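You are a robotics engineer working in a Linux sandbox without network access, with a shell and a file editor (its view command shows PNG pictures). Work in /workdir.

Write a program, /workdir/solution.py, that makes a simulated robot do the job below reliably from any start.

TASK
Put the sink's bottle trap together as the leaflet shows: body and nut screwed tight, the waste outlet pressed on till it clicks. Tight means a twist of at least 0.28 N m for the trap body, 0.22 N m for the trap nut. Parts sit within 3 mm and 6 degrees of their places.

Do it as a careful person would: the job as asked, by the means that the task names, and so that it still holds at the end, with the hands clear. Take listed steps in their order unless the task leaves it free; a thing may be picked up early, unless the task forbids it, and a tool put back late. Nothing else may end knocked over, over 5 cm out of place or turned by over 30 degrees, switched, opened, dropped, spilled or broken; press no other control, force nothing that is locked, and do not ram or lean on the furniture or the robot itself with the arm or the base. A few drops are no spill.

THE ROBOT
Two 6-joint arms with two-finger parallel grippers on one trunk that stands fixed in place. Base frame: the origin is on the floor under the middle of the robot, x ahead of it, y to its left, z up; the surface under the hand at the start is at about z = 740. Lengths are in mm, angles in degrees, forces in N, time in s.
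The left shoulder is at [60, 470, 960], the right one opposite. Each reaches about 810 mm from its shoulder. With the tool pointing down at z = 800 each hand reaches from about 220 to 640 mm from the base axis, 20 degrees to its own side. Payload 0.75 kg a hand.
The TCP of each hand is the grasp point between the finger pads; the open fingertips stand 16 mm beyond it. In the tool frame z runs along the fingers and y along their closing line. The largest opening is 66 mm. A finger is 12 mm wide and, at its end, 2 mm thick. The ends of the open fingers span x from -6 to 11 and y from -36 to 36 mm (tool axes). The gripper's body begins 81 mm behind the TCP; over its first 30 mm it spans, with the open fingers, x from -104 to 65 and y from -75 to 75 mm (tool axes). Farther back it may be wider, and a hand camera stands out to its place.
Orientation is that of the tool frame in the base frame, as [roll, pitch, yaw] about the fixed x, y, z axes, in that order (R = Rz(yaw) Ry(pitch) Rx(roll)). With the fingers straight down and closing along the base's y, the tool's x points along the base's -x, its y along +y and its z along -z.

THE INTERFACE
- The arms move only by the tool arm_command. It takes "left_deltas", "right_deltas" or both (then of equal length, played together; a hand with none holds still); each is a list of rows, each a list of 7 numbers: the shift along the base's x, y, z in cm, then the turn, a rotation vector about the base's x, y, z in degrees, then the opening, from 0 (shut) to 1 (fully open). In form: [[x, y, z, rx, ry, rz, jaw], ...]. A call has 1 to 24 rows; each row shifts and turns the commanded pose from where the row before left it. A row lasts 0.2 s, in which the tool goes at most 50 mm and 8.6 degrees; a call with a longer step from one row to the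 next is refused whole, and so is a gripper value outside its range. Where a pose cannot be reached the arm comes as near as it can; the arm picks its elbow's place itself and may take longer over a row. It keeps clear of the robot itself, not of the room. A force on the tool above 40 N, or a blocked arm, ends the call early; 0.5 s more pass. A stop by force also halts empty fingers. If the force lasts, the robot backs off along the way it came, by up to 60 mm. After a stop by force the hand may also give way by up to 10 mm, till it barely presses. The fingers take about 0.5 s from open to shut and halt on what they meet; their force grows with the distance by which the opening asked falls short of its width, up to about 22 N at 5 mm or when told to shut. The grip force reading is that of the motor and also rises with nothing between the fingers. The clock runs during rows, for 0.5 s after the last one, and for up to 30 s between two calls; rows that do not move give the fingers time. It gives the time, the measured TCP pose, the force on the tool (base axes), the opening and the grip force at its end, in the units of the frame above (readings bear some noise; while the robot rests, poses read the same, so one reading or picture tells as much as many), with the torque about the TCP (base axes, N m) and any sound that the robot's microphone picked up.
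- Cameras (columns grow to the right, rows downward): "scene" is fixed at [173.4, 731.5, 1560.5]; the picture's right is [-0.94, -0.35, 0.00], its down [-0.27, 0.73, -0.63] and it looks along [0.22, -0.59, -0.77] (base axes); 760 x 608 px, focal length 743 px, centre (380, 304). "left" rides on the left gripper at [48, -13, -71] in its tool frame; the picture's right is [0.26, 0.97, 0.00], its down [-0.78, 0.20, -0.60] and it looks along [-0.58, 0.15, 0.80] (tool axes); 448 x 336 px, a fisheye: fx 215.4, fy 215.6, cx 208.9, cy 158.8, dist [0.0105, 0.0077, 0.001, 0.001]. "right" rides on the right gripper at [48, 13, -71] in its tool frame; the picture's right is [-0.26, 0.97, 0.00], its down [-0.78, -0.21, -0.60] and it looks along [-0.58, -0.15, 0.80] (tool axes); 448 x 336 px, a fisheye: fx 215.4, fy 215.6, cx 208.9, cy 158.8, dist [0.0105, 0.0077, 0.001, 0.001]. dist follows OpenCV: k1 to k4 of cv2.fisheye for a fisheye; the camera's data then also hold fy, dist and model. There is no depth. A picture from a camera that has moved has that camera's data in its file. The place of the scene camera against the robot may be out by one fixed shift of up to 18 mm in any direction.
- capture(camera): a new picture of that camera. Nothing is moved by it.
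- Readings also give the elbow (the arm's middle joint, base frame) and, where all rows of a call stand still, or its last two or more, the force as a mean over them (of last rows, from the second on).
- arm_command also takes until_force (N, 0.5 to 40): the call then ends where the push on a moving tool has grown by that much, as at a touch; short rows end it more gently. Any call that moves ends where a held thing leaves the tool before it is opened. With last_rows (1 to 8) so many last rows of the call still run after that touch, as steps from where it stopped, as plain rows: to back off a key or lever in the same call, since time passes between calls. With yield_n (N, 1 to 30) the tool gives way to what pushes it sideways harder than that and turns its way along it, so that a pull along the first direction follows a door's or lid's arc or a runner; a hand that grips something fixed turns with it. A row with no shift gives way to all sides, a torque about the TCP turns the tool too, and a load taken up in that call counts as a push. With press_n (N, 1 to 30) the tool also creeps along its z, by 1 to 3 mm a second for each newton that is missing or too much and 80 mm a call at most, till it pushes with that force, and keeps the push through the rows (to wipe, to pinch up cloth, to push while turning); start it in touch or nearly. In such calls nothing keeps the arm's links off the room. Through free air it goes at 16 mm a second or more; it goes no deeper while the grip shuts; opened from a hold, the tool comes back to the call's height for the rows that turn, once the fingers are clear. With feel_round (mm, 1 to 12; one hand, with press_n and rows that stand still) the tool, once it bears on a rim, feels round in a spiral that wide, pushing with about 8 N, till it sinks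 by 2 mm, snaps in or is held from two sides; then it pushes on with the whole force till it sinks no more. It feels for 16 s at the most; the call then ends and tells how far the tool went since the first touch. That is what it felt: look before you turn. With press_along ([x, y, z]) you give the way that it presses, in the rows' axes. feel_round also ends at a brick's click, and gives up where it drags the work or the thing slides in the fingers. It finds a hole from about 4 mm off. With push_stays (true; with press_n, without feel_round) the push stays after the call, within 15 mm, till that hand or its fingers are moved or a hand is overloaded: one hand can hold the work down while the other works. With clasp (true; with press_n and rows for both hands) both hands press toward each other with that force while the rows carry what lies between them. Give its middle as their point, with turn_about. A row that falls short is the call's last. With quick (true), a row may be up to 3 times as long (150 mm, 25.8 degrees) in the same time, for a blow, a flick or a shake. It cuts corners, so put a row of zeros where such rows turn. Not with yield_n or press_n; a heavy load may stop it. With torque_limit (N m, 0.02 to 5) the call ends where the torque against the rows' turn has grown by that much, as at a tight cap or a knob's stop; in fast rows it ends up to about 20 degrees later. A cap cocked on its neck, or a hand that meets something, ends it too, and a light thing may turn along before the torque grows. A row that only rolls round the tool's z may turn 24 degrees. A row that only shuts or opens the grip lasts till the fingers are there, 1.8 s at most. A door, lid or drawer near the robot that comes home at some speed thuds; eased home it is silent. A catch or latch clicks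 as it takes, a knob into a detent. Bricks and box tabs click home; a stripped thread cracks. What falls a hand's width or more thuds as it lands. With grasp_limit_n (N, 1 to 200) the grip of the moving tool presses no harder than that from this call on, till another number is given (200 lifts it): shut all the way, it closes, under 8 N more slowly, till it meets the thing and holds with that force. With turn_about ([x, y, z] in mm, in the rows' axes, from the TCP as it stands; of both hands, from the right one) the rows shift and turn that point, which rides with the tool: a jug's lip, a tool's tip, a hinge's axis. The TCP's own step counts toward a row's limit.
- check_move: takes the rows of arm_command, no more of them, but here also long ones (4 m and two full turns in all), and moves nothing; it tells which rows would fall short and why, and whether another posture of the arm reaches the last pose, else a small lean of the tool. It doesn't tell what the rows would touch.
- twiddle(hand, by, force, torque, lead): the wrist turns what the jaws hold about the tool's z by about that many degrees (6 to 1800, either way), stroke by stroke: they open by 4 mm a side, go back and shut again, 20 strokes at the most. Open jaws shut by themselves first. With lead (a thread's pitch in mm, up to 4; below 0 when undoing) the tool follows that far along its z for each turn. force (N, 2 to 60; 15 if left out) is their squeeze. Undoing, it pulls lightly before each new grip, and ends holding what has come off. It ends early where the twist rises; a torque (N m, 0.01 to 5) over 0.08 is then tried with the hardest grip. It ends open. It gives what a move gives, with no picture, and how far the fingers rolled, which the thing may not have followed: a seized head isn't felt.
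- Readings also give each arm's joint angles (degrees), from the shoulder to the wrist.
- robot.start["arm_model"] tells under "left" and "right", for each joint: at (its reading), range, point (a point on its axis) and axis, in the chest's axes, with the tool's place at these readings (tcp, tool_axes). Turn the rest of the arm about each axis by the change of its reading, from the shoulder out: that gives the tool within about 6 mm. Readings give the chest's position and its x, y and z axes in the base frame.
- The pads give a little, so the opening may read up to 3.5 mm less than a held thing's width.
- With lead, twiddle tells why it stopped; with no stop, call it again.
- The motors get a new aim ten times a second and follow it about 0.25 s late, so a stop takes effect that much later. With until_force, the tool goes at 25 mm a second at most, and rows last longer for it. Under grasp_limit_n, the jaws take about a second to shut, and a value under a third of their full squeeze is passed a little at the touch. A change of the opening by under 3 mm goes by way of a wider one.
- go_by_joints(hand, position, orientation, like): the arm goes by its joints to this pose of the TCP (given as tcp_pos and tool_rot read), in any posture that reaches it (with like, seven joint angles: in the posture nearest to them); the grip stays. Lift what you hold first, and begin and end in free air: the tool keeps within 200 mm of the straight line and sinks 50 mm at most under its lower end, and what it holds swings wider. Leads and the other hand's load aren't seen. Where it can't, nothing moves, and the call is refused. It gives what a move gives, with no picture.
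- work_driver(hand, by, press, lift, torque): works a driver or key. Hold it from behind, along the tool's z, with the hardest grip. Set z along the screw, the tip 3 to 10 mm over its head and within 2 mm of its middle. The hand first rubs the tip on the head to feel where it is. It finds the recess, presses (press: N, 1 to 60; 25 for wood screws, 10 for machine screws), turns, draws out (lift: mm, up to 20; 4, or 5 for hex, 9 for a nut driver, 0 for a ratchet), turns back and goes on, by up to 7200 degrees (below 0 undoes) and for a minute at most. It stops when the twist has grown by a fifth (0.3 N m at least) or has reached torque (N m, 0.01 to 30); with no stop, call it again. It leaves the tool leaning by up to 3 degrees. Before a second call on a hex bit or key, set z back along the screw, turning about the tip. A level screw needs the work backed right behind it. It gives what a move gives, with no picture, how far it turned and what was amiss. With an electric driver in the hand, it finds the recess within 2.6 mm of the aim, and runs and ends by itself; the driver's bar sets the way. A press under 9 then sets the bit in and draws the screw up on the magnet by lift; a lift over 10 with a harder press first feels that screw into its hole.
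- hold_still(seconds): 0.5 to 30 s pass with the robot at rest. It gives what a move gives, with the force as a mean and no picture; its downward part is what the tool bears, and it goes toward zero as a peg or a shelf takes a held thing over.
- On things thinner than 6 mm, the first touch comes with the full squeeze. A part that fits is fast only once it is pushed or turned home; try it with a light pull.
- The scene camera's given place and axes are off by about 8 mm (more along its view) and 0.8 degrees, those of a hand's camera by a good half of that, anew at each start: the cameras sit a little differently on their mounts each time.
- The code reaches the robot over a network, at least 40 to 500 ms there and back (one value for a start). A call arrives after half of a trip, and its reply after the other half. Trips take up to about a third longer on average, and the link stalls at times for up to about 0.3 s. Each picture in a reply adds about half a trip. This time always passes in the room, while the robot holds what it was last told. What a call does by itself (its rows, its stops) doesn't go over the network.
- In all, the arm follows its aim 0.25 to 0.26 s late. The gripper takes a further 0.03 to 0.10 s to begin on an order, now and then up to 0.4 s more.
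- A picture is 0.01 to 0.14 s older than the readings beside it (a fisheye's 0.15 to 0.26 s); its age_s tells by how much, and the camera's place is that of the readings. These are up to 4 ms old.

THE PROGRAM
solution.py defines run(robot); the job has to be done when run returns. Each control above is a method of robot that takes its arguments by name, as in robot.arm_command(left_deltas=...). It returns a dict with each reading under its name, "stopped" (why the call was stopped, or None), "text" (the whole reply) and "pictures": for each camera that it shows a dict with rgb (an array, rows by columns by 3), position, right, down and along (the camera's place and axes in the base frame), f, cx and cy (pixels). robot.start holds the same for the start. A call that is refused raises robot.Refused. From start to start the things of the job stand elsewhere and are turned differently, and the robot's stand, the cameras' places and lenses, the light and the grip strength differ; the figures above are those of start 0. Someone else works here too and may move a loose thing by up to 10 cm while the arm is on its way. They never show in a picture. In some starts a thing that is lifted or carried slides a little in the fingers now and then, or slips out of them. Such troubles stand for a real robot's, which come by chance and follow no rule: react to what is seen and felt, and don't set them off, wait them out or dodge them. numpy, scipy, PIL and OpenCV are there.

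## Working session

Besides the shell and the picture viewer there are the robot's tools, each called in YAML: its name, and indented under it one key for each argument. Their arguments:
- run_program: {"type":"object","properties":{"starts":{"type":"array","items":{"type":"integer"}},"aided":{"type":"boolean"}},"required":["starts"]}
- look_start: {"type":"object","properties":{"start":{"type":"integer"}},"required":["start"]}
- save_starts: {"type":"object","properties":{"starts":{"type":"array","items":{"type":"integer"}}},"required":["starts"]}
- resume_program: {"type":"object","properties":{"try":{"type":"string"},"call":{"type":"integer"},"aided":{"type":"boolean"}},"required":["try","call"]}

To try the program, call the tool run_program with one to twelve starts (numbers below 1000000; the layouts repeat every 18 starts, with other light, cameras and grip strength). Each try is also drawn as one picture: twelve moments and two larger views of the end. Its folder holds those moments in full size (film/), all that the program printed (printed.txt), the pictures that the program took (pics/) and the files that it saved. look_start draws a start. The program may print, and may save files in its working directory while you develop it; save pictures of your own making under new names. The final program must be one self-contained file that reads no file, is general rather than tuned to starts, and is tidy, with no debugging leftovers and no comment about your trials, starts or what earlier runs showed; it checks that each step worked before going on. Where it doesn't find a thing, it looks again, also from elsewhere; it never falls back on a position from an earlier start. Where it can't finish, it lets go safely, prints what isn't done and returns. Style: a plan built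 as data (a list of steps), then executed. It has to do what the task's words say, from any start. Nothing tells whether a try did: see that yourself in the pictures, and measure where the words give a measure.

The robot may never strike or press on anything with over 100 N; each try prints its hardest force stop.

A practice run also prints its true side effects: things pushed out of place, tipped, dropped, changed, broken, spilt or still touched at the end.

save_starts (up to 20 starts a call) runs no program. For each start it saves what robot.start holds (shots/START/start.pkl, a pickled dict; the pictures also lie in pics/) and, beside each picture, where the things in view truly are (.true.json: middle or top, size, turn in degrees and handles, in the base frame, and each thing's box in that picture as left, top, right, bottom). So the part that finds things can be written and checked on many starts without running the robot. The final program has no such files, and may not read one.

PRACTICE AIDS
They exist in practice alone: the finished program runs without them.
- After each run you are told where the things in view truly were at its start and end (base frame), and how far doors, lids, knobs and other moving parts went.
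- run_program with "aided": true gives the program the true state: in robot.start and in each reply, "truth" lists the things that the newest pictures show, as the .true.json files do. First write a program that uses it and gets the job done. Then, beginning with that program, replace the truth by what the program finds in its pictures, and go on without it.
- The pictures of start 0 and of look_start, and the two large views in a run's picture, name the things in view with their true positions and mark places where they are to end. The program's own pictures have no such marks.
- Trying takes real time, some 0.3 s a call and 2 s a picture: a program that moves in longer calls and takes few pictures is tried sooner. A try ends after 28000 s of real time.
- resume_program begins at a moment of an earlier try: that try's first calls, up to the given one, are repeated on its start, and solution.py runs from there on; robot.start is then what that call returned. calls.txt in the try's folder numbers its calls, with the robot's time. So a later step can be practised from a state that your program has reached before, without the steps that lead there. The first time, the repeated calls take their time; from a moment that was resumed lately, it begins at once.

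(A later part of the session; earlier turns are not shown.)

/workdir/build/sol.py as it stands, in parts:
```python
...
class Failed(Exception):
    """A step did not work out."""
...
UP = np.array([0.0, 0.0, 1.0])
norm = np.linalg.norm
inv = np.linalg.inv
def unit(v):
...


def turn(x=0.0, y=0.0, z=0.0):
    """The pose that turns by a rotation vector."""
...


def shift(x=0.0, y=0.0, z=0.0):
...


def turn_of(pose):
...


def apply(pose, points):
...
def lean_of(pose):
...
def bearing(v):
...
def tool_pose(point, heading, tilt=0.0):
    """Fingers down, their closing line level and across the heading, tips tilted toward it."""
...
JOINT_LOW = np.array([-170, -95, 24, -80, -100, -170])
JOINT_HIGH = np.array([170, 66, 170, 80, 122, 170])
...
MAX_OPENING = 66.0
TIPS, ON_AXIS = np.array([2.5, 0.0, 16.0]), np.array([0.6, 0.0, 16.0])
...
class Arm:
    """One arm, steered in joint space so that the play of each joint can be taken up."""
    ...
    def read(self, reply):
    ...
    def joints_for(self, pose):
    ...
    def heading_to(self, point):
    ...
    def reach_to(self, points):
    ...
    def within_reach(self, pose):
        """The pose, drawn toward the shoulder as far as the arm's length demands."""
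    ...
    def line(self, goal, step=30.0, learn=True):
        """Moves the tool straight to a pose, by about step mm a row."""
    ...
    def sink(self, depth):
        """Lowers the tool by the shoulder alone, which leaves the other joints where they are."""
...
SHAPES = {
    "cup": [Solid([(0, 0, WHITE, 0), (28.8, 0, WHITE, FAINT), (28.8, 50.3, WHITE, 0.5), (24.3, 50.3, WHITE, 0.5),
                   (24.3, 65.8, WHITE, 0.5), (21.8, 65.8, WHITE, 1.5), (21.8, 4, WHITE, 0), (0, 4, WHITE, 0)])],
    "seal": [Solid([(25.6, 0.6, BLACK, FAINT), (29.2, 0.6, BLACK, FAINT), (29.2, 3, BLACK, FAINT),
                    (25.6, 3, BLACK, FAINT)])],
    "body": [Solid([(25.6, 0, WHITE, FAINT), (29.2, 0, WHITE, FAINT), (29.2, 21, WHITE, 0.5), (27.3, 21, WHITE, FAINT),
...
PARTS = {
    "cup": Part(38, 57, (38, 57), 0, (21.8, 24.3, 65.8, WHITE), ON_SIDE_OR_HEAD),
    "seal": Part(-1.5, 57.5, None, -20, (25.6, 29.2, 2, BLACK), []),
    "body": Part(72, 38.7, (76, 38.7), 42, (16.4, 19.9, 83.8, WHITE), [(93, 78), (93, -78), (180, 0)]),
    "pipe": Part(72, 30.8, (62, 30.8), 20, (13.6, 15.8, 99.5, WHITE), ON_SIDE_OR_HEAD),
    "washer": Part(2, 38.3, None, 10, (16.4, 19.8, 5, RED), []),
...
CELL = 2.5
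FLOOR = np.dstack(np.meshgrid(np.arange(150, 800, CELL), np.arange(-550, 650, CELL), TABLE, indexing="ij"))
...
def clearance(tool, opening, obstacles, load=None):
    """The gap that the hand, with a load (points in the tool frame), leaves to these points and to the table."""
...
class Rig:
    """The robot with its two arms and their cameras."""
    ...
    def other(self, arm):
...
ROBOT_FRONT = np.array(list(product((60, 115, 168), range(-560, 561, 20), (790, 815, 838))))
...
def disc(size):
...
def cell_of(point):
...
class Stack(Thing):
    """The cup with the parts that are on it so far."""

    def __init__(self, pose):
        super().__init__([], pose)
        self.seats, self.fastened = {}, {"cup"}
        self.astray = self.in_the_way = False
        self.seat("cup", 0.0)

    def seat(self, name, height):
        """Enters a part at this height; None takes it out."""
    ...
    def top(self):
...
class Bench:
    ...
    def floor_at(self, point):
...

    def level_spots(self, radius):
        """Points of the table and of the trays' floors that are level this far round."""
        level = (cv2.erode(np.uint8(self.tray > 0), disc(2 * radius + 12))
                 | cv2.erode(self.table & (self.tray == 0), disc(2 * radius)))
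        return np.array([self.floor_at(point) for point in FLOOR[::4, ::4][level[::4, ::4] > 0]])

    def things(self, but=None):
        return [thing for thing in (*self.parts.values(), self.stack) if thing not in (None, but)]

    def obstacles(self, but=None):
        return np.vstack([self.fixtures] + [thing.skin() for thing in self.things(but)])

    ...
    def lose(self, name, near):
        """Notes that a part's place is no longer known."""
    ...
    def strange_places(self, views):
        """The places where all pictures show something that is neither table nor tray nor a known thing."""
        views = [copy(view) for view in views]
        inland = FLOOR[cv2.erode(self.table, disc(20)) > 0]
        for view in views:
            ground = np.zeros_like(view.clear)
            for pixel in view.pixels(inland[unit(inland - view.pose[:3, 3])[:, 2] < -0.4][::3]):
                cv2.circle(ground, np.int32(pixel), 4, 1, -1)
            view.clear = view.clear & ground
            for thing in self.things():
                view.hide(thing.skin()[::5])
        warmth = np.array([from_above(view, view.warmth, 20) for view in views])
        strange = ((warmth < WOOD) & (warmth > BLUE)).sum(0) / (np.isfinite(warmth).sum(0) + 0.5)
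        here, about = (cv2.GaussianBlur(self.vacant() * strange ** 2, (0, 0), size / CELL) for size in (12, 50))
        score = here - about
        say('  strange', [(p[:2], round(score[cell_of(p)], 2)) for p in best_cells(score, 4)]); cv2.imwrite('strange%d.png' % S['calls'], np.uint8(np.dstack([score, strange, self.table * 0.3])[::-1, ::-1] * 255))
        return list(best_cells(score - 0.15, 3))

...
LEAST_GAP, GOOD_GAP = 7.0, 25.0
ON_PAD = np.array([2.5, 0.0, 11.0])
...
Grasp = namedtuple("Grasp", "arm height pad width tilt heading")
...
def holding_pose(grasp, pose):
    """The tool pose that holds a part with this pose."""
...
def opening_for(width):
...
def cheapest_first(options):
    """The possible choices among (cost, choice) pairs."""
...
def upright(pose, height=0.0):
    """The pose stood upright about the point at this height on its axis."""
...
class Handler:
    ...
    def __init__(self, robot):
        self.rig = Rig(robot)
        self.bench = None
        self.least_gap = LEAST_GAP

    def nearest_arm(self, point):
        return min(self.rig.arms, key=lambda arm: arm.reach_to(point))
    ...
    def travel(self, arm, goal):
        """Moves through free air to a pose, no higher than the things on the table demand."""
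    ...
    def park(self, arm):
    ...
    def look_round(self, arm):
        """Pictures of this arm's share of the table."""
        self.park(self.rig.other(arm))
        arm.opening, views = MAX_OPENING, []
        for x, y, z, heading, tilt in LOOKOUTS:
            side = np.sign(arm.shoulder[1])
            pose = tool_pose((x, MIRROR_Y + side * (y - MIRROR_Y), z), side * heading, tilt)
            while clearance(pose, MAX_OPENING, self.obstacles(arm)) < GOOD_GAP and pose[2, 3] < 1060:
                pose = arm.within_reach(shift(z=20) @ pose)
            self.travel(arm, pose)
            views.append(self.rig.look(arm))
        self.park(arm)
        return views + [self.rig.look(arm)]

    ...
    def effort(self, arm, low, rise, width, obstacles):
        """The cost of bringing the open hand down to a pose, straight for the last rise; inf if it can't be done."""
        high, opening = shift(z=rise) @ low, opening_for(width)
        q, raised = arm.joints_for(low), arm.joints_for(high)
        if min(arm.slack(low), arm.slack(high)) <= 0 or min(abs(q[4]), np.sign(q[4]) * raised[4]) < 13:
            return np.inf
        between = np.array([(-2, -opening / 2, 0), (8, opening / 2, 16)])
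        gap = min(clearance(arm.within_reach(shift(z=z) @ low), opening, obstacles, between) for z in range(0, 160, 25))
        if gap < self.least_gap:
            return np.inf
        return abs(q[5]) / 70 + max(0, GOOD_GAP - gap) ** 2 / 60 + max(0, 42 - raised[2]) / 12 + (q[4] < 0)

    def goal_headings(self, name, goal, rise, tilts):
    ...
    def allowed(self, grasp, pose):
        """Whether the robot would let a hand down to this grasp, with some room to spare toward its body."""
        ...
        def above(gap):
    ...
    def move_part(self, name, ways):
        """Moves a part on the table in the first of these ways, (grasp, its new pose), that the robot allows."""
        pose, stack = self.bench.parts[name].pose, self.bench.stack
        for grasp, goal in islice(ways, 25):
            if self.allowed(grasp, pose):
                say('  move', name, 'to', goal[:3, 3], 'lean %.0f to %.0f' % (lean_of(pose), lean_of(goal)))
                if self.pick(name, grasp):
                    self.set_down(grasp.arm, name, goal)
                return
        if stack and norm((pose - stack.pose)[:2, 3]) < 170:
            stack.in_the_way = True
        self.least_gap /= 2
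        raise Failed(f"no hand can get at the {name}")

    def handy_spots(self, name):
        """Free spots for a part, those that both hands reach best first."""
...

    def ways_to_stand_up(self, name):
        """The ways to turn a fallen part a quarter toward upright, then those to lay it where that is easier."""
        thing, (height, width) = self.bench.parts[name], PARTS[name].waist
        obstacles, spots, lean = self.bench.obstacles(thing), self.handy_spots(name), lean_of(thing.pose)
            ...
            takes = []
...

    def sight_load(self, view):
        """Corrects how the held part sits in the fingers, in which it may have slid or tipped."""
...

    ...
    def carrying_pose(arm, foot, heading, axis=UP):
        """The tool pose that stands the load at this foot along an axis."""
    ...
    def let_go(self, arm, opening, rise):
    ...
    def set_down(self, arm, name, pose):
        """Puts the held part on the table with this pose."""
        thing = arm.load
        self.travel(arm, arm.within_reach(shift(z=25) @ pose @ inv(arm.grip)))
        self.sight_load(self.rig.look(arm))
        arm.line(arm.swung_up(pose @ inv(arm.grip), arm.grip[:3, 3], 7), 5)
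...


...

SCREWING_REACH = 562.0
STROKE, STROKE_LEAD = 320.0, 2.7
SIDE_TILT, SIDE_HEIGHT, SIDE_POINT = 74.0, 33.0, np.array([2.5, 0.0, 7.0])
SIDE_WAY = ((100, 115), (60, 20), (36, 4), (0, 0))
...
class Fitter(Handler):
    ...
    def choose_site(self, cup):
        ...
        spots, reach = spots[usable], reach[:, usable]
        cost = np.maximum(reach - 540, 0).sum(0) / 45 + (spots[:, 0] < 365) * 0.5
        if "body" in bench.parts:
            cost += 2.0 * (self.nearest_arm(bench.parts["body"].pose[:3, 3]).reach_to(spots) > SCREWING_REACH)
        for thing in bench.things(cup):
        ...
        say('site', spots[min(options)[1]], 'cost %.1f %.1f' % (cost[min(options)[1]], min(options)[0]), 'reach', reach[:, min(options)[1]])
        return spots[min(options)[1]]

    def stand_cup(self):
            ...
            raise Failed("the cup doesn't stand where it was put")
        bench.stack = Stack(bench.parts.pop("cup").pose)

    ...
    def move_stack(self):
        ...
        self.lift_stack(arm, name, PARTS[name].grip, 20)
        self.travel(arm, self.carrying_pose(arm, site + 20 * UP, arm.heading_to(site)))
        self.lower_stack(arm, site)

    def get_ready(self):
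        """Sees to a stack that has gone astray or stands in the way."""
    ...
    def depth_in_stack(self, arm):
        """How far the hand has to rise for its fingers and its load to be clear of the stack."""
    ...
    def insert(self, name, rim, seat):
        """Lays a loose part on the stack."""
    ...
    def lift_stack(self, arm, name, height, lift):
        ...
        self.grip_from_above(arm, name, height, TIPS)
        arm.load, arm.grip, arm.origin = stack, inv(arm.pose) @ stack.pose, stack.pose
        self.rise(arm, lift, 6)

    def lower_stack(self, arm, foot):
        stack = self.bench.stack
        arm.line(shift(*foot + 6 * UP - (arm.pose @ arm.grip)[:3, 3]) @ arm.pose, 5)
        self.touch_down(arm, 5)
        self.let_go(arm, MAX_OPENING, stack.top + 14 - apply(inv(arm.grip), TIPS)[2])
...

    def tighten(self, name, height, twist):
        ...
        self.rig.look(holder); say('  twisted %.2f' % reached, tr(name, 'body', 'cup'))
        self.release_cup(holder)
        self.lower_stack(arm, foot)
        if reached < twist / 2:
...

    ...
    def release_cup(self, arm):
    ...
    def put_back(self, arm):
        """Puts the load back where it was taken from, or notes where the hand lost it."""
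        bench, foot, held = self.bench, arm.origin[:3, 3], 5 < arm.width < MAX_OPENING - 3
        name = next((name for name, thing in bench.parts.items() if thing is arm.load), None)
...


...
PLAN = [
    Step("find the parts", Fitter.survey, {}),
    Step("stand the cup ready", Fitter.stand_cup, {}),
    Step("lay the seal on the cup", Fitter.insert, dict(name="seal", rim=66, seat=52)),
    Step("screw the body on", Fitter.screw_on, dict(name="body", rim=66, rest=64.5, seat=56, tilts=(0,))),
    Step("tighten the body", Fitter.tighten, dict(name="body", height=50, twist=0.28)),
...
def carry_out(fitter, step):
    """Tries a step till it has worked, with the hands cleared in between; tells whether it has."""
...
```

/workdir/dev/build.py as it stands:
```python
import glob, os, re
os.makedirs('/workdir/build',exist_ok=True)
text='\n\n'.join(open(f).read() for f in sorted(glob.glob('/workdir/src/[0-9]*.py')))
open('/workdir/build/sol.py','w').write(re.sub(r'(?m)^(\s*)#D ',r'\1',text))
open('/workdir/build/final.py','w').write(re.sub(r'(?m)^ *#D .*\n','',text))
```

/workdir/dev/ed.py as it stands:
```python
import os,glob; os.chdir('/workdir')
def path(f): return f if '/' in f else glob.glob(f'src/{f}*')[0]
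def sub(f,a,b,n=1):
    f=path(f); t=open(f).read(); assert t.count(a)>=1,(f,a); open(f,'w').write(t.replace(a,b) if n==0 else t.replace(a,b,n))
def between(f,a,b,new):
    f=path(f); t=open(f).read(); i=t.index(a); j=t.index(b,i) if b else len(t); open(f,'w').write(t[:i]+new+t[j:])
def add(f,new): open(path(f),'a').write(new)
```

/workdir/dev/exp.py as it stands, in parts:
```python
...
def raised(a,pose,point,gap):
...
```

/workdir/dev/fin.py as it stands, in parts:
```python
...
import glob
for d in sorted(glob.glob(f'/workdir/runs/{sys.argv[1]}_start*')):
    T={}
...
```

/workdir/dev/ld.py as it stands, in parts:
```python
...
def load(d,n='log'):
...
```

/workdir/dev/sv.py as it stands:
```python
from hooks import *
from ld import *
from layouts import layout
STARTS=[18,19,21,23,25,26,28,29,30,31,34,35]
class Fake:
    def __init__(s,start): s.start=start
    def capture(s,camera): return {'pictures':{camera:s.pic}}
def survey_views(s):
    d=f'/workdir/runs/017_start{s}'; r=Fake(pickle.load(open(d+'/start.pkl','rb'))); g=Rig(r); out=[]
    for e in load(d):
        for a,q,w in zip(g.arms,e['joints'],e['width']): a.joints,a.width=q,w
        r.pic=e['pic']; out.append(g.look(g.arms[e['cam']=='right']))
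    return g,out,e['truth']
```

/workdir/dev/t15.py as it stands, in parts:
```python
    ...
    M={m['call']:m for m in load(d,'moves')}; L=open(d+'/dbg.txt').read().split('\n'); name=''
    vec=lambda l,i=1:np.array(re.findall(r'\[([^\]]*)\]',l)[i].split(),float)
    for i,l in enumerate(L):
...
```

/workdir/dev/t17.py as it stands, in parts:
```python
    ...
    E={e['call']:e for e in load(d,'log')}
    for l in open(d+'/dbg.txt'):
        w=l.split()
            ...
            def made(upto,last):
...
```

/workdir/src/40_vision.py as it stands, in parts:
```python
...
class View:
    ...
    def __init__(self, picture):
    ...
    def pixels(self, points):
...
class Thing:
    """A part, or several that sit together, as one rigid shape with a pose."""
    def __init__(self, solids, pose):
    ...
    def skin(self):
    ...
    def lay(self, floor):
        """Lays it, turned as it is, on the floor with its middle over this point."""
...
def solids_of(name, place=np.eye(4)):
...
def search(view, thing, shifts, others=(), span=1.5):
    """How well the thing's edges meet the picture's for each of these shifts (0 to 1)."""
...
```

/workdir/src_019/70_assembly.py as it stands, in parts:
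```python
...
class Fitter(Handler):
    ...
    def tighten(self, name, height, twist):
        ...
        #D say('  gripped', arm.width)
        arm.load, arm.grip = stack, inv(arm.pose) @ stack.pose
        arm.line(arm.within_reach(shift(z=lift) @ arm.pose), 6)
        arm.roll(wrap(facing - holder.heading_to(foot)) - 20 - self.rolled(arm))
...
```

View /workdir/runs/025_start206/film.png

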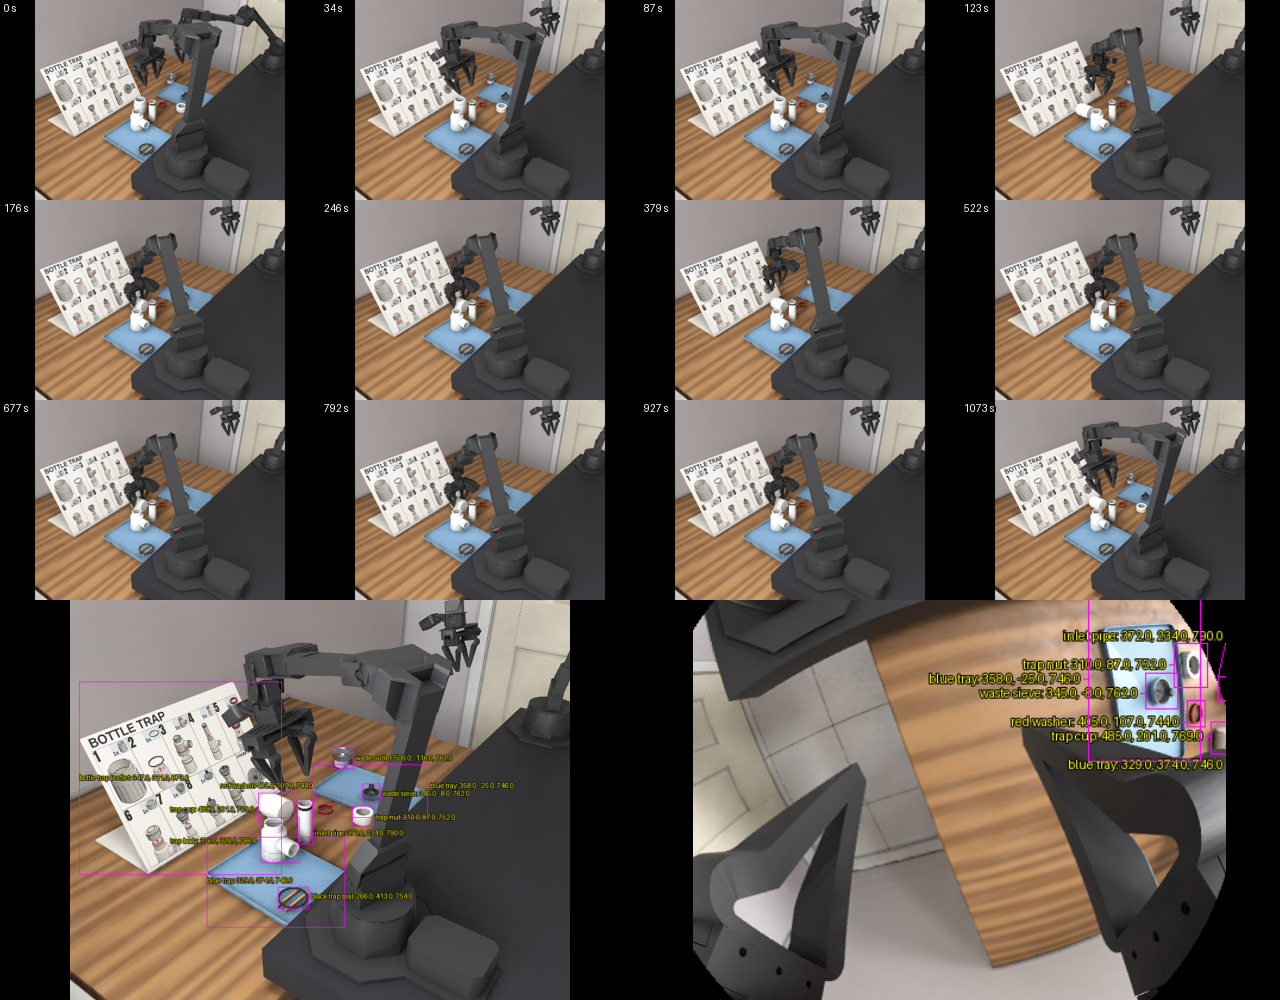

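```bash
cd /workdir; ls runs/025_start206/pics | grep png | sed -n 20,60p | tr '\n' ' '; cat dev/t8.py; cat dev/layouts.py | head -30
```

```text
048_right.png 051_right.png 055_left.png 061_left.png 083_left.png 086_left.png 089_left.png 093_left.png 097_left.png 100_left.png 105_left.png 109_left.png 122_left.png 131_left.png 134_left.png 136_left.png 144_left.png 155_left.png 158_left.png 161_left.png 174_left.png 183_left.png 186_left.png 190_left.png 199_left.png 210_left.png 213_left.png 215_left.png 220_left.png 229_left.png 232_left.png 236_left.png 248_left.png 257_left.png 260_left.png 263_left.png 272_left.png 282_left.png 285_left.png 287_left.png 293_left.png from sv import *
g,V,T=survey_views(19); H=Fitter.__new__(Fitter); H.rig=g
H.first_allowed=lambda n,f,G:G[0] if G else None
for s in STARTS[6:]:
    t=time.time(); H.bench=B=pickle.load(open(f'/tmp/bench{s}.pkl','rb')); site=H.choose_site(); out=f'  {s}:'
    for n,seat,top,fin in[('cup',0,0,0),('seal',52,66,52),('body',65,66,56),('pipe',96,140,96),('washer',139,196,139),('nut',139,196,126),('outlet',188,196,179),('sieve',198,222,198)]:
        f=B.parts[n].pose[:3,3]; a=(site+seat*UP,top-seat+22,(0,) if n=='body' else TILTS); G=H.grasps(n,f,*a)
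        if not G:
            try: sp,G=H.stopover(n,f,*a); out+=f' VIA{sp[:2]}{G.arm.side[0]}{G.tilt}/{G.cost:.0f}'; G=H.grasps(n,sp,*a)
            except Failed as e: out+=f' FAIL {n}'
        if G: G=G[0]; out+=f' {n[:3]} {G.arm.side[0]}{G.tilt}/{G.cost:.0f}'
        del B.parts[n]
        if n=='cup': B.stack=Stack(shift(*site)@turn(z=max(g.arms,key=lambda a:a.reach_to(site)).heading_to(site)))
        else: B.stack.seat(n,fin)
    print(out,'%.0fs'%(time.time()-t))
import json,glob,numpy as np
def layout(s):
    T={}
    for f in sorted(glob.glob(f'/workdir/shots/{s}/pics/*.true.json')):
        j=json.load(open(f)); j=j if isinstance(j,list) else j.get('things',j)
        for t in j:
            n=t['name'].split()[-1]
            if n=='tray': n+='L' if min(t['size'][:2])>180 else 'R'
            T[n]=t
    return T
```

View /workdir/view/a.png

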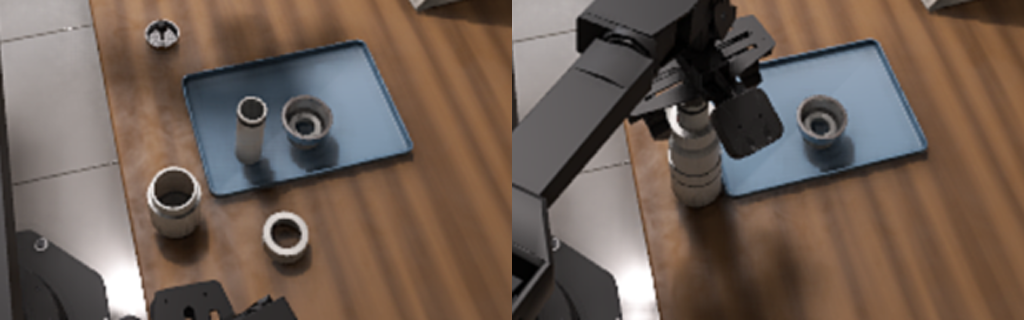

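```bash
cd /workdir && rm -f view/*; P=runs/025_start206/pics; python3 dev/tile.py view/a.png 4 0.8 $P/055_left.png $P/061_left.png $P/083_left.png $P/097_left.png $P/105_left.png $P/109_left.png $P/122_left.png $P/144_left.png; cd dev; python3 cp.py 025_start206 55 61 83 86 89 93 97 100 105 109 122 131 134 136 144 174 199
```

```text
/055_left.json tips [458.7 213.4 823.3] z axis [-13.1 -25. ] heading -114
/061_left.json tips [459.6 211.7 814. ] z axis [-12.6 -25.5] heading -114
/083_left.json tips [467.6 209.6 836. ] z axis [-0.7  2.7] heading -90
/086_left.json tips [415.1 182.6 842.5] z axis [-0.3  2.4] heading -40
/089_left.json tips [399.1 124.3 840.4] z axis [-0.   2.6] heading 10
/093_left.json tips [481.5 347.8 843.8] z axis [-0.7  1.8] heading -74
/097_left.json tips [436.9 309.4 843.7] z axis [-0.5  1.9] heading -24
/100_left.json tips [439.  248.  842.5] z axis [-0.1  2.1] heading 26
/105_left.json tips [496.7 286.6 824.9] z axis [-0.4  2.2] heading -176
/109_left.json tips [500.2 287.5 807. ] z axis [-0.7  2.2] heading -176
/122_left.json tips [479.2 204.6 787.2] z axis [-1.9  2.5] heading 177
/131_left.json tips [482.2 205.6 819. ] z axis [-0.3  2.5] heading 177
/134_left.json tips [479.8 206.8 823.1] z axis [-0.3  2.4] heading 177
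/136_left.json tips [479.6 207.  804.7] z axis [-0.1  2.2] heading 177
/144_left.json tips [480.3 206.7 789.2] z axis [-0.4  2.4] heading 177
/174_left.json tips [480.3 206.6 787.7] z axis [0.1 2.5] heading 177
/199_left.json tips [480.8 206.  788.2] z axis [0.3 2.5] heading 176
```

View /workdir/view/a.png

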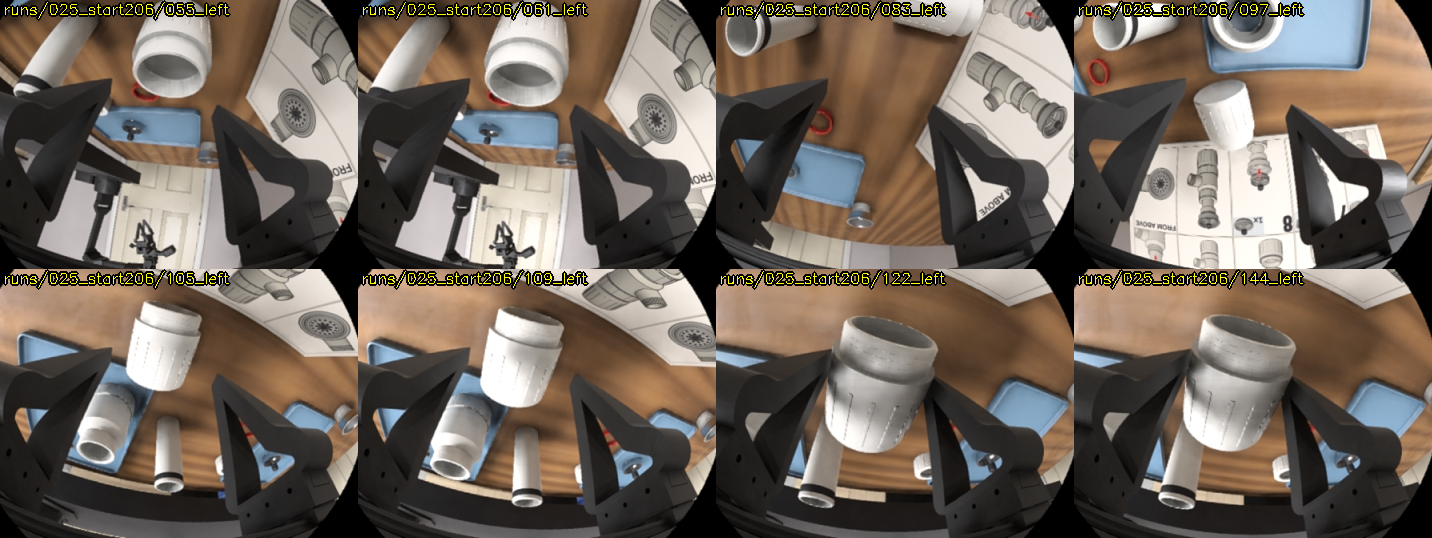

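```bash
cd /workdir/dev; cat > t19.py <<'E'
from sv import *
import glob,re
for d in sorted(glob.glob(f'/workdir/runs/{sys.argv[1]}_start*')):
    L=open(d+'/dbg.txt').read().split('\n'); out=[]
    for l in L:
        w=l.split()
        if len(w)>2 and w[1]=='site':
            site=np.array(re.findall(r'\[([^\]]*)\]',l)[1].split(),float)[:2]; sh=np.array([60,470*np.sign(site[1] or 1)]); R=turn(z=-bearing(site-sh))[:2,:2]; cost=w[w.index('cost')+1]
        if len(w)>2 and w[1] in('stroke','twisted','sits','seated'):
            m=re.search(r'cup \[([^\]]*)\]',l); p=R@(np.array(m[1].split(),float)-site); out.append(f"{dict(stroke='',twisted='T',sits='s',seated='|')[w[1]]}{p[0]:.0f},{p[1]:.0f}")
    print(d[-3:],site,cost,' '.join(o for o in out if o[0]!='s'))
E
python3 t19.py 024 | cut -c1-220
```

```text
109 [420. 110.] 3.3 |3,1 |5,2 6,1 9,2 10,5 12,6 14,9 T14,10 |10,11 |10,11 |9,11 10,12 11,12 11,13 15,12 17,16 20,19 T-1,2 |-8,-4 |-7,-4
110 [400.  80.] 2.4 |1,2 |2,1 2,1 5,3 9,-1 12,0 14,2 T15,2 |14,1 |15,2 |11,1 14,4 15,2 18,1 21,3 23,-4 T26,-4 |20,-6 |19,-5
111 [390. -60.] 3.9 |-3,-5 |-2,-5 1,-4 1,-6 -2,-2 -3,0 -1,0 T-0,4 |-3,3 |-3,3 |-2,2 -1,2 -2,2 -2,4 1,5 -0,5 T3,5 |3,5 |3,5
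112 [350.  10.] 3.4 |6,-0 |7,-1 8,-0 13,-1 8,-3 7,-4 8,-5 T10,1 |6,-3 |6,-3 |5,-3 10,-8 13,-8 13,-8 13,-9 T12,-12 |15,-10 |15,-10
116 [ 370. -160.] 5.6 |4,1 |4,1 6,-1 9,2 10,4 12,4 10,-1 13,-4 T16,-7 |13,-6 |12,-6 |13,-7 13,-8 14,-7 14,-6 19,-6 26,-9 T29,-15 |25,-12 |25,-12
117 [370.  60.] 1.6 |8,0 |7,-0 10,1 11,3 12,5 14,6 13,11 T11,13 |8,17 |8,17 |7,19 7,18 8,20 10,24 11,26 12,27 T11,32 |9,28 |9,28
120 [ 350. -160.] 6.1 |-1,-1 |1,-1 4,1 5,3 4,6 5,8 6,13 T5,13 |10,17 |10,17 |10,17 10,17 12,17 14,19 17,20 19,23 T23,24 |18,23 |18,23
123 [450.  80.] 3.3 |4,-2 |3,-3 4,-1 6,-2 7,-1 7,-1 7,-4 T7,-7 |5,-5 |6,-4 |4,-6 4,-5 2,-5 3,-7 5,-4 T2,-1 |1,-4 |1,-4
131 [380.  60.] 3.2 |3,0 |4,-2 4,-1 10,-5 11,-5 13,-5 15,-7 T18,-4 |14,-5 |15,-4 |15,-4 15,-3 19,-2 21,-1 24,-1 25,2 T29,4 |23,2 |23,2
133 [350.   0.] 1.0 |-3,-3 |-3,-4 1,-1 4,1 6,1 7,2 7,0 T8,3 |8,-0 |8,-0 |9,-1 9,1 7,4 5,5 2,6 -1,6 T0,8 |-5,5 |-6,6
137 [ 350. -110.] 4.9 |-1,-1 |1,-1 2,0 3,3 4,3 6,4 12,4 T17,2 |12,4 |13,4 |12,4 14,5 15,5 20,4 22,1 23,-2 T25,-6 |23,-3 |24,-4
140 [370.  70.] 2.6 |-1,-0 |0,0 1,2 7,-1 12,-1 14,-0 15,-2 T21,-0 |15,-4 |13,-4 |13,-4 13,-4 13,-3 17,-3 17,4 17,4 T18,7 |13,4 |13,4
```

```bash
cd /workdir && cat > /tmp/e.py <<'E'
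import sys; sys.path.insert(0,'/workdir/dev')
from ed import *
# home of the stack
sub('55','''    def __init__(self, pose):
        super().__init__([], pose)
        self.seats, self.fastened = {}, {"cup"}
''','''    def __init__(self, pose, site):
        super().__init__([], pose)
        self.site, self.seats, self.fastened = site, {}, {"cup"}
''')
sub('55','''    def level_spots(self, radius):
        """Points of the table and of the trays' floors that are level this far round."""
        level = (cv2.erode(np.uint8(self.tray > 0), disc(2 * radius + 12))
                 | cv2.erode(self.table & (self.tray == 0), disc(2 * radius)))
        return np.array([self.floor_at(point) for point in FLOOR[::4, ::4][level[::4, ::4] > 0]])
''','''    def level_spots(self, radius):
        """Points of the table and of the trays' floors that are level this far round."""
        level = (cv2.erode(np.uint8(self.tray > 0), disc(2 * radius + 12))
                 | cv2.erode(self.table & (self.tray == 0), disc(2 * radius)))
        return np.array([self.floor_at(point) for point in FLOOR[::4, ::4][level[::4, ::4] > 0]])

    def inland(self, points):
        """How far these points are from the table's edge."""
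        distance = cv2.distanceTransform(self.table, cv2.DIST_L2, 5) * CELL
        return np.array([distance[cell_of(point)] for point in points])
''')
sub('55','''        inland = FLOOR[cv2.erode(self.table, disc(20)) > 0]
''','''        top = FLOOR[cv2.erode(self.table, disc(20)) > 0]
''')
sub('55','view.pixels(inland[unit(inland - ','view.pixels(top[unit(top - ')
sub('70','''        cost = np.maximum(reach - 540, 0).sum(0) / 45 + (spots[:, 0] < 365) * 0.5
''','''        cost = np.maximum(reach - 540, 0).sum(0) / 45 + (spots[:, 0] < 365) * 0.5
        cost += np.maximum(90 - bench.inland(spots), 0) / 25
''')
sub('70','''        return spots[min(options)[1]]
''','''        best = spots[min(options)[1]]
        return best - apply(turn(z=self.nearest_arm(best).heading_to(best)), (CREEP, 0, 0))
''')
sub('70','''SCREWING_REACH = 562.0
''','''SCREWING_REACH = 562.0
CREEP = 7.0  # Allowed for the stack creeping away from the arm that screws.
''')
sub('70','Stack(bench.parts.pop("cup").pose)','Stack(bench.parts.pop("cup").pose, site)')
sub('70','''        self.travel(arm, self.carrying_pose(arm, site + 20 * UP, arm.heading_to(site)))
        self.lower_stack(arm, site)
''','''        self.travel(arm, self.carrying_pose(arm, site + 20 * UP, arm.heading_to(site)))
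        stack.site = site
        self.lower_stack(arm)
''')
sub('70','''    def lower_stack(self, arm, foot):
        stack = self.bench.stack
        arm.line(shift(*foot + 6 * UP - (arm.pose @ arm.grip)[:3, 3]) @ arm.pose, 5)
''','''    def lower_stack(self, arm):
        """Stands the lifted stack on its site."""
        stack = self.bench.stack
        for height in (18, 6):
            arm.line(shift(*stack.site + height * UP - (arm.pose @ arm.grip)[:3, 3]) @ arm.pose, 5)
''')
sub('70','''        self.release_cup(holder)
        self.lower_stack(arm, foot)''','''        self.release_cup(holder)
        self.lower_stack(arm)''')
sub('70','''        arm.load, arm.grip, arm.origin = stack, inv(arm.pose) @ stack.pose, stack.pose
''','''        arm.load, arm.grip = stack, inv(arm.pose) @ stack.pose
''')
sub('70','''        bench, foot, held = self.bench, arm.origin[:3, 3], 5 <''','''        bench, held = self.bench, 5 <''')
sub('70','''            self.lower_stack(arm, foot)''','''            self.lower_stack(arm)''')
# tried grasps, travel threshold
sub('60','''        self.least_gap = LEAST_GAP

    def nearest_arm''','''        self.least_gap, self.tried = LEAST_GAP, []

    def nearest_arm''')
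sub('60','''< -17:''','''< 2.5 - GOOD_GAP:''')
sub('60','''        return abs(q[5]) / 70 + max(0, GOOD_GAP - gap) ** 2 / 60 + max(0, 42 - raised[2]) / 12 + (q[4] < 0)
''','''        repeats = sum(norm((pose - low)[:3, 3]) < 30 and norm(turn_of(inv(pose) @ low)) < 20 for pose in self.tried)
        return (abs(q[5]) / 70 + max(0, GOOD_GAP - gap) ** 2 / 60 + max(0, 42 - raised[2]) / 12 + (q[4] < 0)
                + 0.5 * repeats ** 2)
''')
sub('60','''        self.park(self.rig.other(arm))
        arm.opening = MAX_OPENING
        self.travel(arm, above(clear + 25))
''','''        self.tried.append(above(0))
        self.park(self.rig.other(arm))
        arm.opening = MAX_OPENING
        self.travel(arm, above(clear + 25))
''')
between('60','    def ways_to_stand_up(','    def sight_load(','''    def ways_to_lay(self, name, pose, moves, count):
        """The ways to take a fallen part from this pose to free spots, up to count for each grasp.

        Each move is (the hand's heading from the part's axis, its tilt, the change of its tilt on the way).
        """
        thing, (height, width) = self.bench.parts[name], PARTS[name].waist
        obstacles, takes = self.bench.obstacles(thing), []
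        for (angle, tilt, change), arm in product(moves, self.rig.arms):
            grasp = Grasp(arm, height, ON_PAD, width, tilt, bearing(pose[:, 2]) + angle)
            takes.append((self.effort(arm, holding_pose(grasp, pose), 60, width, obstacles), (grasp, change)))
        for grasp, change in cheapest_first(takes):
            arm, grip, puts = grasp.arm, inv(holding_pose(grasp, pose)) @ pose, []
            for spot, heading in product(self.handy_spots(name), range(-180, 180, 30)):
                laid = Thing(thing.solids, tool_pose(spot, arm.heading_to(spot) + heading, grasp.tilt + change) @ grip)
                laid.lay(spot)
                cost = self.effort(arm, laid.pose @ inv(grip), 40, width, obstacles)
                puts.append((cost + arm.reach_to(spot) / (300 if lean_of(laid.pose) < 20 else 40), laid.pose))
            for goal in cheapest_first(puts)[:count]:
                yield grasp, goal

    def quarter_turns(self, name, pose):
        """The ways to turn a part that has fallen into this pose a quarter toward upright."""
        lean = lean_of(pose)
        by, turned = lean if lean < 100 else 90, range(0, 360, 30) if lean > 160 else (0,)
        moves = [(angle, tilt, by) for angle, tilt in product(turned, (-45, -35, -20))]
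        moves += [(angle + 180, tilt, -by) for angle, tilt in product(turned, (45, 55))]
        return self.ways_to_lay(name, pose, moves, 1)

    def ways_to_stand_up(self, name):
        """The quarter turns for a fallen part, then the ways to lay it where one can be made."""
        pose = self.bench.parts[name].pose
        yield from self.quarter_turns(name, pose)
        for grasp, goal in self.ways_to_lay(name, pose, product((0, 180), (-30, -15, 0, 15, 30, 45), (0,)), 24):
            if any(self.quarter_turns(name, goal)):
                yield grasp, goal

''')
sub('60','''        pose, stack = self.bench.parts[name].pose, self.bench.stack
        for grasp, goal in islice(ways, 25):
            if self.allowed(grasp, pose):
''','''        pose, stack, refused = self.bench.parts[name].pose, self.bench.stack, []
        for grasp, goal in islice((way for way in ways if all(way[0] is not other for other in refused)), 25):
            refused.append(grasp)
            if self.allowed(grasp, pose):
''')
E
python3 /tmp/e.py && python3 dev/build.py && python3 dev/lint.py | tail -1; cd dev; python3 - <<'E'
import glob,collections
d=collections.defaultdict(list)
for f in sorted(glob.glob('/workdir/runs/02[034]_start*/state_1.pkl')): d[int(f.split('start')[1].split('/')[0])%18].append(f.split('/')[3])
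print(dict(d))
E
ls /tmp/bench*.pkl | tr '\n' ' '; cat t6.py | head -20
```

```text
long [] lines 1977
{1: ['020_start109', '023_start109', '024_start109'], 2: ['020_start110', '023_start110', '024_start110'], 3: ['020_start111', '023_start111', '024_start111'], 4: ['020_start112', '023_start112', '024_start112'], 6: ['020_start114'], 8: ['020_start116', '024_start116'], 9: ['020_start117', '024_start117'], 10: ['020_start118'], 12: ['020_start120', '024_start120'], 13: ['020_start121'], 15: ['020_start123', '024_start123'], 16: ['020_start124'], 5: ['024_start131'], 7: ['024_start133'], 11: ['024_start137'], 14: ['024_start140']}
/tmp/bench18.pkl /tmp/bench19.pkl /tmp/bench21.pkl /tmp/bench23.pkl /tmp/bench25.pkl /tmp/bench26.pkl /tmp/bench28.pkl /tmp/bench29.pkl /tmp/bench30.pkl /tmp/bench31.pkl /tmp/bench34.pkl /tmp/bench35.pkl from sv import *
from multiprocessing import Pool
def job(s):
    g,V,T=survey_views(s); S['truth']=T; LIVE['quiet']=1; calibrate(g.arms,V,plain_sightings(V)); B=Bench(V); B.find_standing(V)
    E={n:th.pose[:2,3]-true_pose(n)[:2,3] for n,th in B.parts.items()}; m=np.median(list(E.values()),0)
    out=f"{s} missing {set(PARTS)-set(E)} gauge {m} worst {max(norm(e-m) for e in E.values()):.1f} spout {err('body',B.parts['body'].pose)[-4:]} trays"
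    for k,h in enumerate(B.tray_headings):
        c=FLOOR[B.tray==k+1].mean(0)[:2]; t=min((T['trayL'],T['trayR']),key=lambda t:norm(c-t['centre'][:2])); out+=f" {c-m-t['centre'][:2]} {wrap(2*(h-t['yaw']))/2:.0f} {(B.tray==k+1).sum()*CELL**2/np.prod(t['size'][:2]):.2f}"
    im=np.dstack([(B.tray>0)*200,B.table*60,B.table*120]).astype(np.uint8)
    for p in B.obstacles(): im[cell_of(p)]=255
    for p in B.level_spots(45): im[cell_of(p)]=(0,255,0)
    pickle.dump(B,open(f'/tmp/bench{s}.pkl','wb'))
    return out,im[::-1,::-1][:,30:-50]
if __name__=='__main__':
    R=Pool(2).map(job,STARTS); print(*[r[0] for r in R],sep='\n'); ims=[r[1] for r in R]
    cv2.imwrite('../view/s.png',np.vstack([np.hstack(ims[i:i+4]) for i in range(0,12,4)]))
```

```bash
cd /workdir && cat > /tmp/e.py <<'E'
import sys; sys.path.insert(0,'/workdir/dev')
from ed import *
sub('60','''self.bench.stack, []
        for grasp, goal in islice((way for way in ways if all(way[0] is not other for other in refused)), 25):
            refused.append(grasp)
            if self.allowed(grasp, pose):
''','''self.bench.stack, None
        for grasp, goal in islice(ways, 60):
            if grasp is not last and self.allowed(grasp, pose):
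''')
sub('60','''                    self.set_down(grasp.arm, name, goal)
                return
''','''                    self.set_down(grasp.arm, name, goal)
                return
            last = grasp
''')
sub('60','''        thing = arm.load
        self.travel(arm, arm.within_reach(shift(z=25)''','''        thing = arm.load
        self.tried.append(pose @ inv(arm.grip))
        self.travel(arm, arm.within_reach(shift(z=25)''')
E
python3 /tmp/e.py && python3 dev/build.py; cp /tmp/bench18.pkl /tmp/bench35.pkl dev/; cat > dev/mock.py <<'E'
"""kinematic mock: python3 mock.py FIRST LAST [v] -> planner failures under random moves and slips"""
from sv import *
import glob,traceback
from multiprocessing import Pool
LIVE['quiet']=1
SRC={1:'024_start109',2:'024_start110',3:'024_start111',4:'024_start112',6:'020_start114',8:'024_start116',9:'024_start117',10:'020_start118',12:'024_start120',13:'020_start121',15:'024_start123',16:'020_start124',5:'024_start131',7:'024_start133',11:'024_start137',14:'024_start140'}
def follow(a,path,learn=True):
    J=a.rig.job
    for q in path:
        if min((q-JOINT_LOW).min(),(JOINT_HIGH-q).min())<-8: raise Failed('joint limit %s'%q.round())
    a.joints=np.array(path[-1]); a.aim=a.joints.copy()
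    if not a.load: a.width=a.opening
def settle(a,goal,point=TIPS,within=.8,gap=None): a.follow([a.joints_for(shift(z=gap or 0)@goal)])
def jaws(a,o): a.opening=min(o,66); a.width=a.opening if o else 58
Arm.follow=follow; Arm.settle=settle; Arm.set_jaws=jaws; Arm.sink=lambda a,d:a.follow([a.joints_for(shift(z=-max(d,0))@a.pose)])
Arm.press=lambda a,f:setattr(a.rig,'clicked',True); Arm.ease=lambda a:None; Arm.restate_aim=lambda a:None; Arm.allows=lambda a,p:True
Arm.roll=lambda a,by:a.follow([a.joints+a.sense*by*np.eye(6)[5]]); Rig.look=lambda r,a:None
class Mock(Fitter):
    def scatter(s,name,near,radius,fall):
        B,r=s.bench,s.rng; th=Thing(solids_of(name),None); spots=B.level_spots(SHAPES[name][0].radius*.8+(12 if fall else 0))
        lean,spin=PARTS[name].falls[r.integers(len(PARTS[name].falls)) if r.random()<.4 else 0] if fall and PARTS[name].falls else (0,0)
        O=np.vstack([t.skin() for t in B.things(B.parts.get(name))]+[B.fixtures])
        for k in np.argsort(np.maximum(norm(spots[:,:2]-near[:2],axis=1),radius)+r.random(len(spots))):
            th.pose=turn(z=r.uniform(0,360))@turn(y=lean)@turn(z=spin); th.lay(spots[k])
            if norm(th.skin()[::2,None]-O[norm(O-spots[k],axis=1)<150],axis=2).min(initial=99)>(10 if fall else 20): break
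        s.real[name]=th.pose; s.ev.append(f"{'slip' if fall else 'moved'} {name} {spots[k][:2]} lean {lean} hd {bearing(th.pose[:,2]):.0f}")
    def find_again(s,name): s.bench.parts[name]=Thing(solids_of(name),s.real.pop(name)); del s.bench.lost[name]
    def sight_part(s,arm,name,reach,depth):
        if name in s.moves:
            s.moves.remove(name); p=s.bench.parts[name].pose[:3,3]; s.scatter(name,p,100,False); s.bench.lose(name,p)
        return name in s.bench.parts
    def pick(s,name,grasp):
        s.picks+=1; th=s.bench.parts[name]; low=holding_pose(grasp,th.pose)
        if s.bench.stack: s.tight=min(s.tight,*[clearance(shift(z=z)@low,opening_for(grasp.width),s.bench.stack.skin()) for z in range(0,200,20)])
        ok=super().pick(name,grasp)
        if ok and name in s.slips:
            s.slips.remove(name); s.scatter(name,th.pose[:3,3],100,True); grasp.arm.width=0; raise Failed('slip')
        return ok
    def move_stack(s): s.ev.append('move_stack'); super().move_stack()
    def sight_stack(s,arm,views,*a,**k):
        views.append(0); st=s.bench.stack
        if arm.load is not st and s.rig.other(arm).load is not st: st.pose=upright(st.pose); st.pose[2,3]=st.site[2]
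    def sight_load(s,v): pass
    def check_places(s,*a): pass
    def sits(s,name,v): return name not in s.real
    def check_hold(s,*a): pass
    def touch_down(s,arm,d): arm.sink(d)
    def twist(s,*a): return .5
    def run_down(s,arm,name,seat):
        st=s.bench.stack; st.seat(name,seat); st.fastened.add(name); d=apply(turn(z=arm.heading_to(st.site)),s.rng.normal((9,2,0),(5,5,0)))
        st.pose=shift(*d)@st.pose@turn(z=s.rng.uniform(0,360)); arm.line(shift(*d)@arm.pose); s.let_go(arm,66,s.depth_in_stack(arm))
def job(seed):
    L=seed%18; old=pickle.load(open(f'/workdir/runs/{SRC.get(L,SRC[1])}/state_1.pkl','rb'))[0]; new=pickle.load(open(f'/workdir/runs/{SRC[1]}/state_1.pkl','rb'))[0]
    J=Mock.__new__(Mock); J.rig=new.rig; J.rig.job=J; J.bench=B=old.bench if L in SRC else pickle.load(open(f'/workdir/dev/bench{L+18}.pkl','rb'))
    if not (B.fixtures[0]==ROBOT_FRONT[0]).all(): B.fixtures=np.vstack([ROBOT_FRONT,B.fixtures])
    for a,b in zip(J.rig.arms,old.rig.arms): a.offset=b.offset
    for n,t in B.parts.items(): t.solids=solids_of(n)
    B.lost={}; B.stack=None; J.least_gap,J.tried=LEAST_GAP,[]; J.rng=r=np.random.default_rng(seed); J.real={}; J.ev=[]; J.picks=0; J.tight=99
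    J.moves,J.slips=([] if seed<18 else list(r.choice(list(PARTS),1)) for _ in range(2)); sol.print=lambda t,*a:'slip' in t or J.ev.append(t.split(': ',1)[-1]); t=time.process_time(); ok='ok'
    try:
        for step in PLAN[1:]:
            if not sol.carry_out(J,step): ok='FAIL '+step.title; break
    except Exception: ok='CRASH '+traceback.format_exc()[-400:]
    ev=[e for i,e in enumerate(J.ev) if i==0 or e!=J.ev[i-1]]
    return seed,ok,f"{seed} L{L} {ok} site {B.stack and B.stack.site[:2].round()} picks {J.picks} tight {J.tight:.0f} {time.process_time()-t:.0f}s | {'; '.join(ev)}",len(ev)
if __name__=='__main__':
    R=Pool(2).map(job,range(int(sys.argv[1]),int(sys.argv[2])),1)
    for r in R:
        if len(sys.argv)>3 or r[1]!='ok' or r[3]>2: print(r[2][:330])
    print(sum(r[1]=='ok' for r in R),'of',len(R))
E
cd dev; time python3 mock.py 0 18 v | head -30
```

```text
0 L0 ok site [395. 115.] picks 8 tight 22 3s | 
1 L1 CRASH ^^^^^^^
  File "/workdir/build/sol.py", line 1401, in fetch
    self.move_part(name, self.stopovers(name, goals))
    ~~~~~~~~~~~~~~^^^^^^^^^^^^^^^^^^^^^^^^^^^^^^^^^^^
  File "/workdir/build/sol.py", line 1411, in move_part
    if grasp is not last and self.allowed(grasp, pose):
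                    ^^^^
UnboundLocalEr
2 L2 ok site [395.  85.] picks 8 tight 25 3s | 
3 L3 CRASH ^^^^^^^
  File "/workdir/build/sol.py", line 1401, in fetch
    self.move_part(name, self.stopovers(name, goals))
    ~~~~~~~~~~~~~~^^^^^^^^^^^^^^^^^^^^^^^^^^^^^^^^^^^
  File "/workdir/build/sol.py", line 1411, in move_part
    if grasp is not last and self.allowed(grasp, pose):
                    ^^^^
UnboundLocalEr
4 L4 ok site [346.  16.] picks 8 tight 23 3s | 
5 L5 ok site [376.  66.] picks 8 tight 15 3s | 
6 L6 CRASH ^^^^^^^
  File "/workdir/build/sol.py", line 1401, in fetch
    self.move_part(name, self.stopovers(name, goals))
    ~~~~~~~~~~~~~~^^^^^^^^^^^^^^^^^^^^^^^^^^^^^^^^^^^
  File "/workdir/build/sol.py", line 1411, in move_part
    if grasp is not last and self.allowed(grasp, pose):
                    ^^^^
UnboundLocalEr
7 L7 ok site [346.  16.] picks 8 tight 18 3s | 
8 L8 CRASH ^^^^^^^
real	0m22.343s
user	0m40.820s
sys	0m0.131s
```

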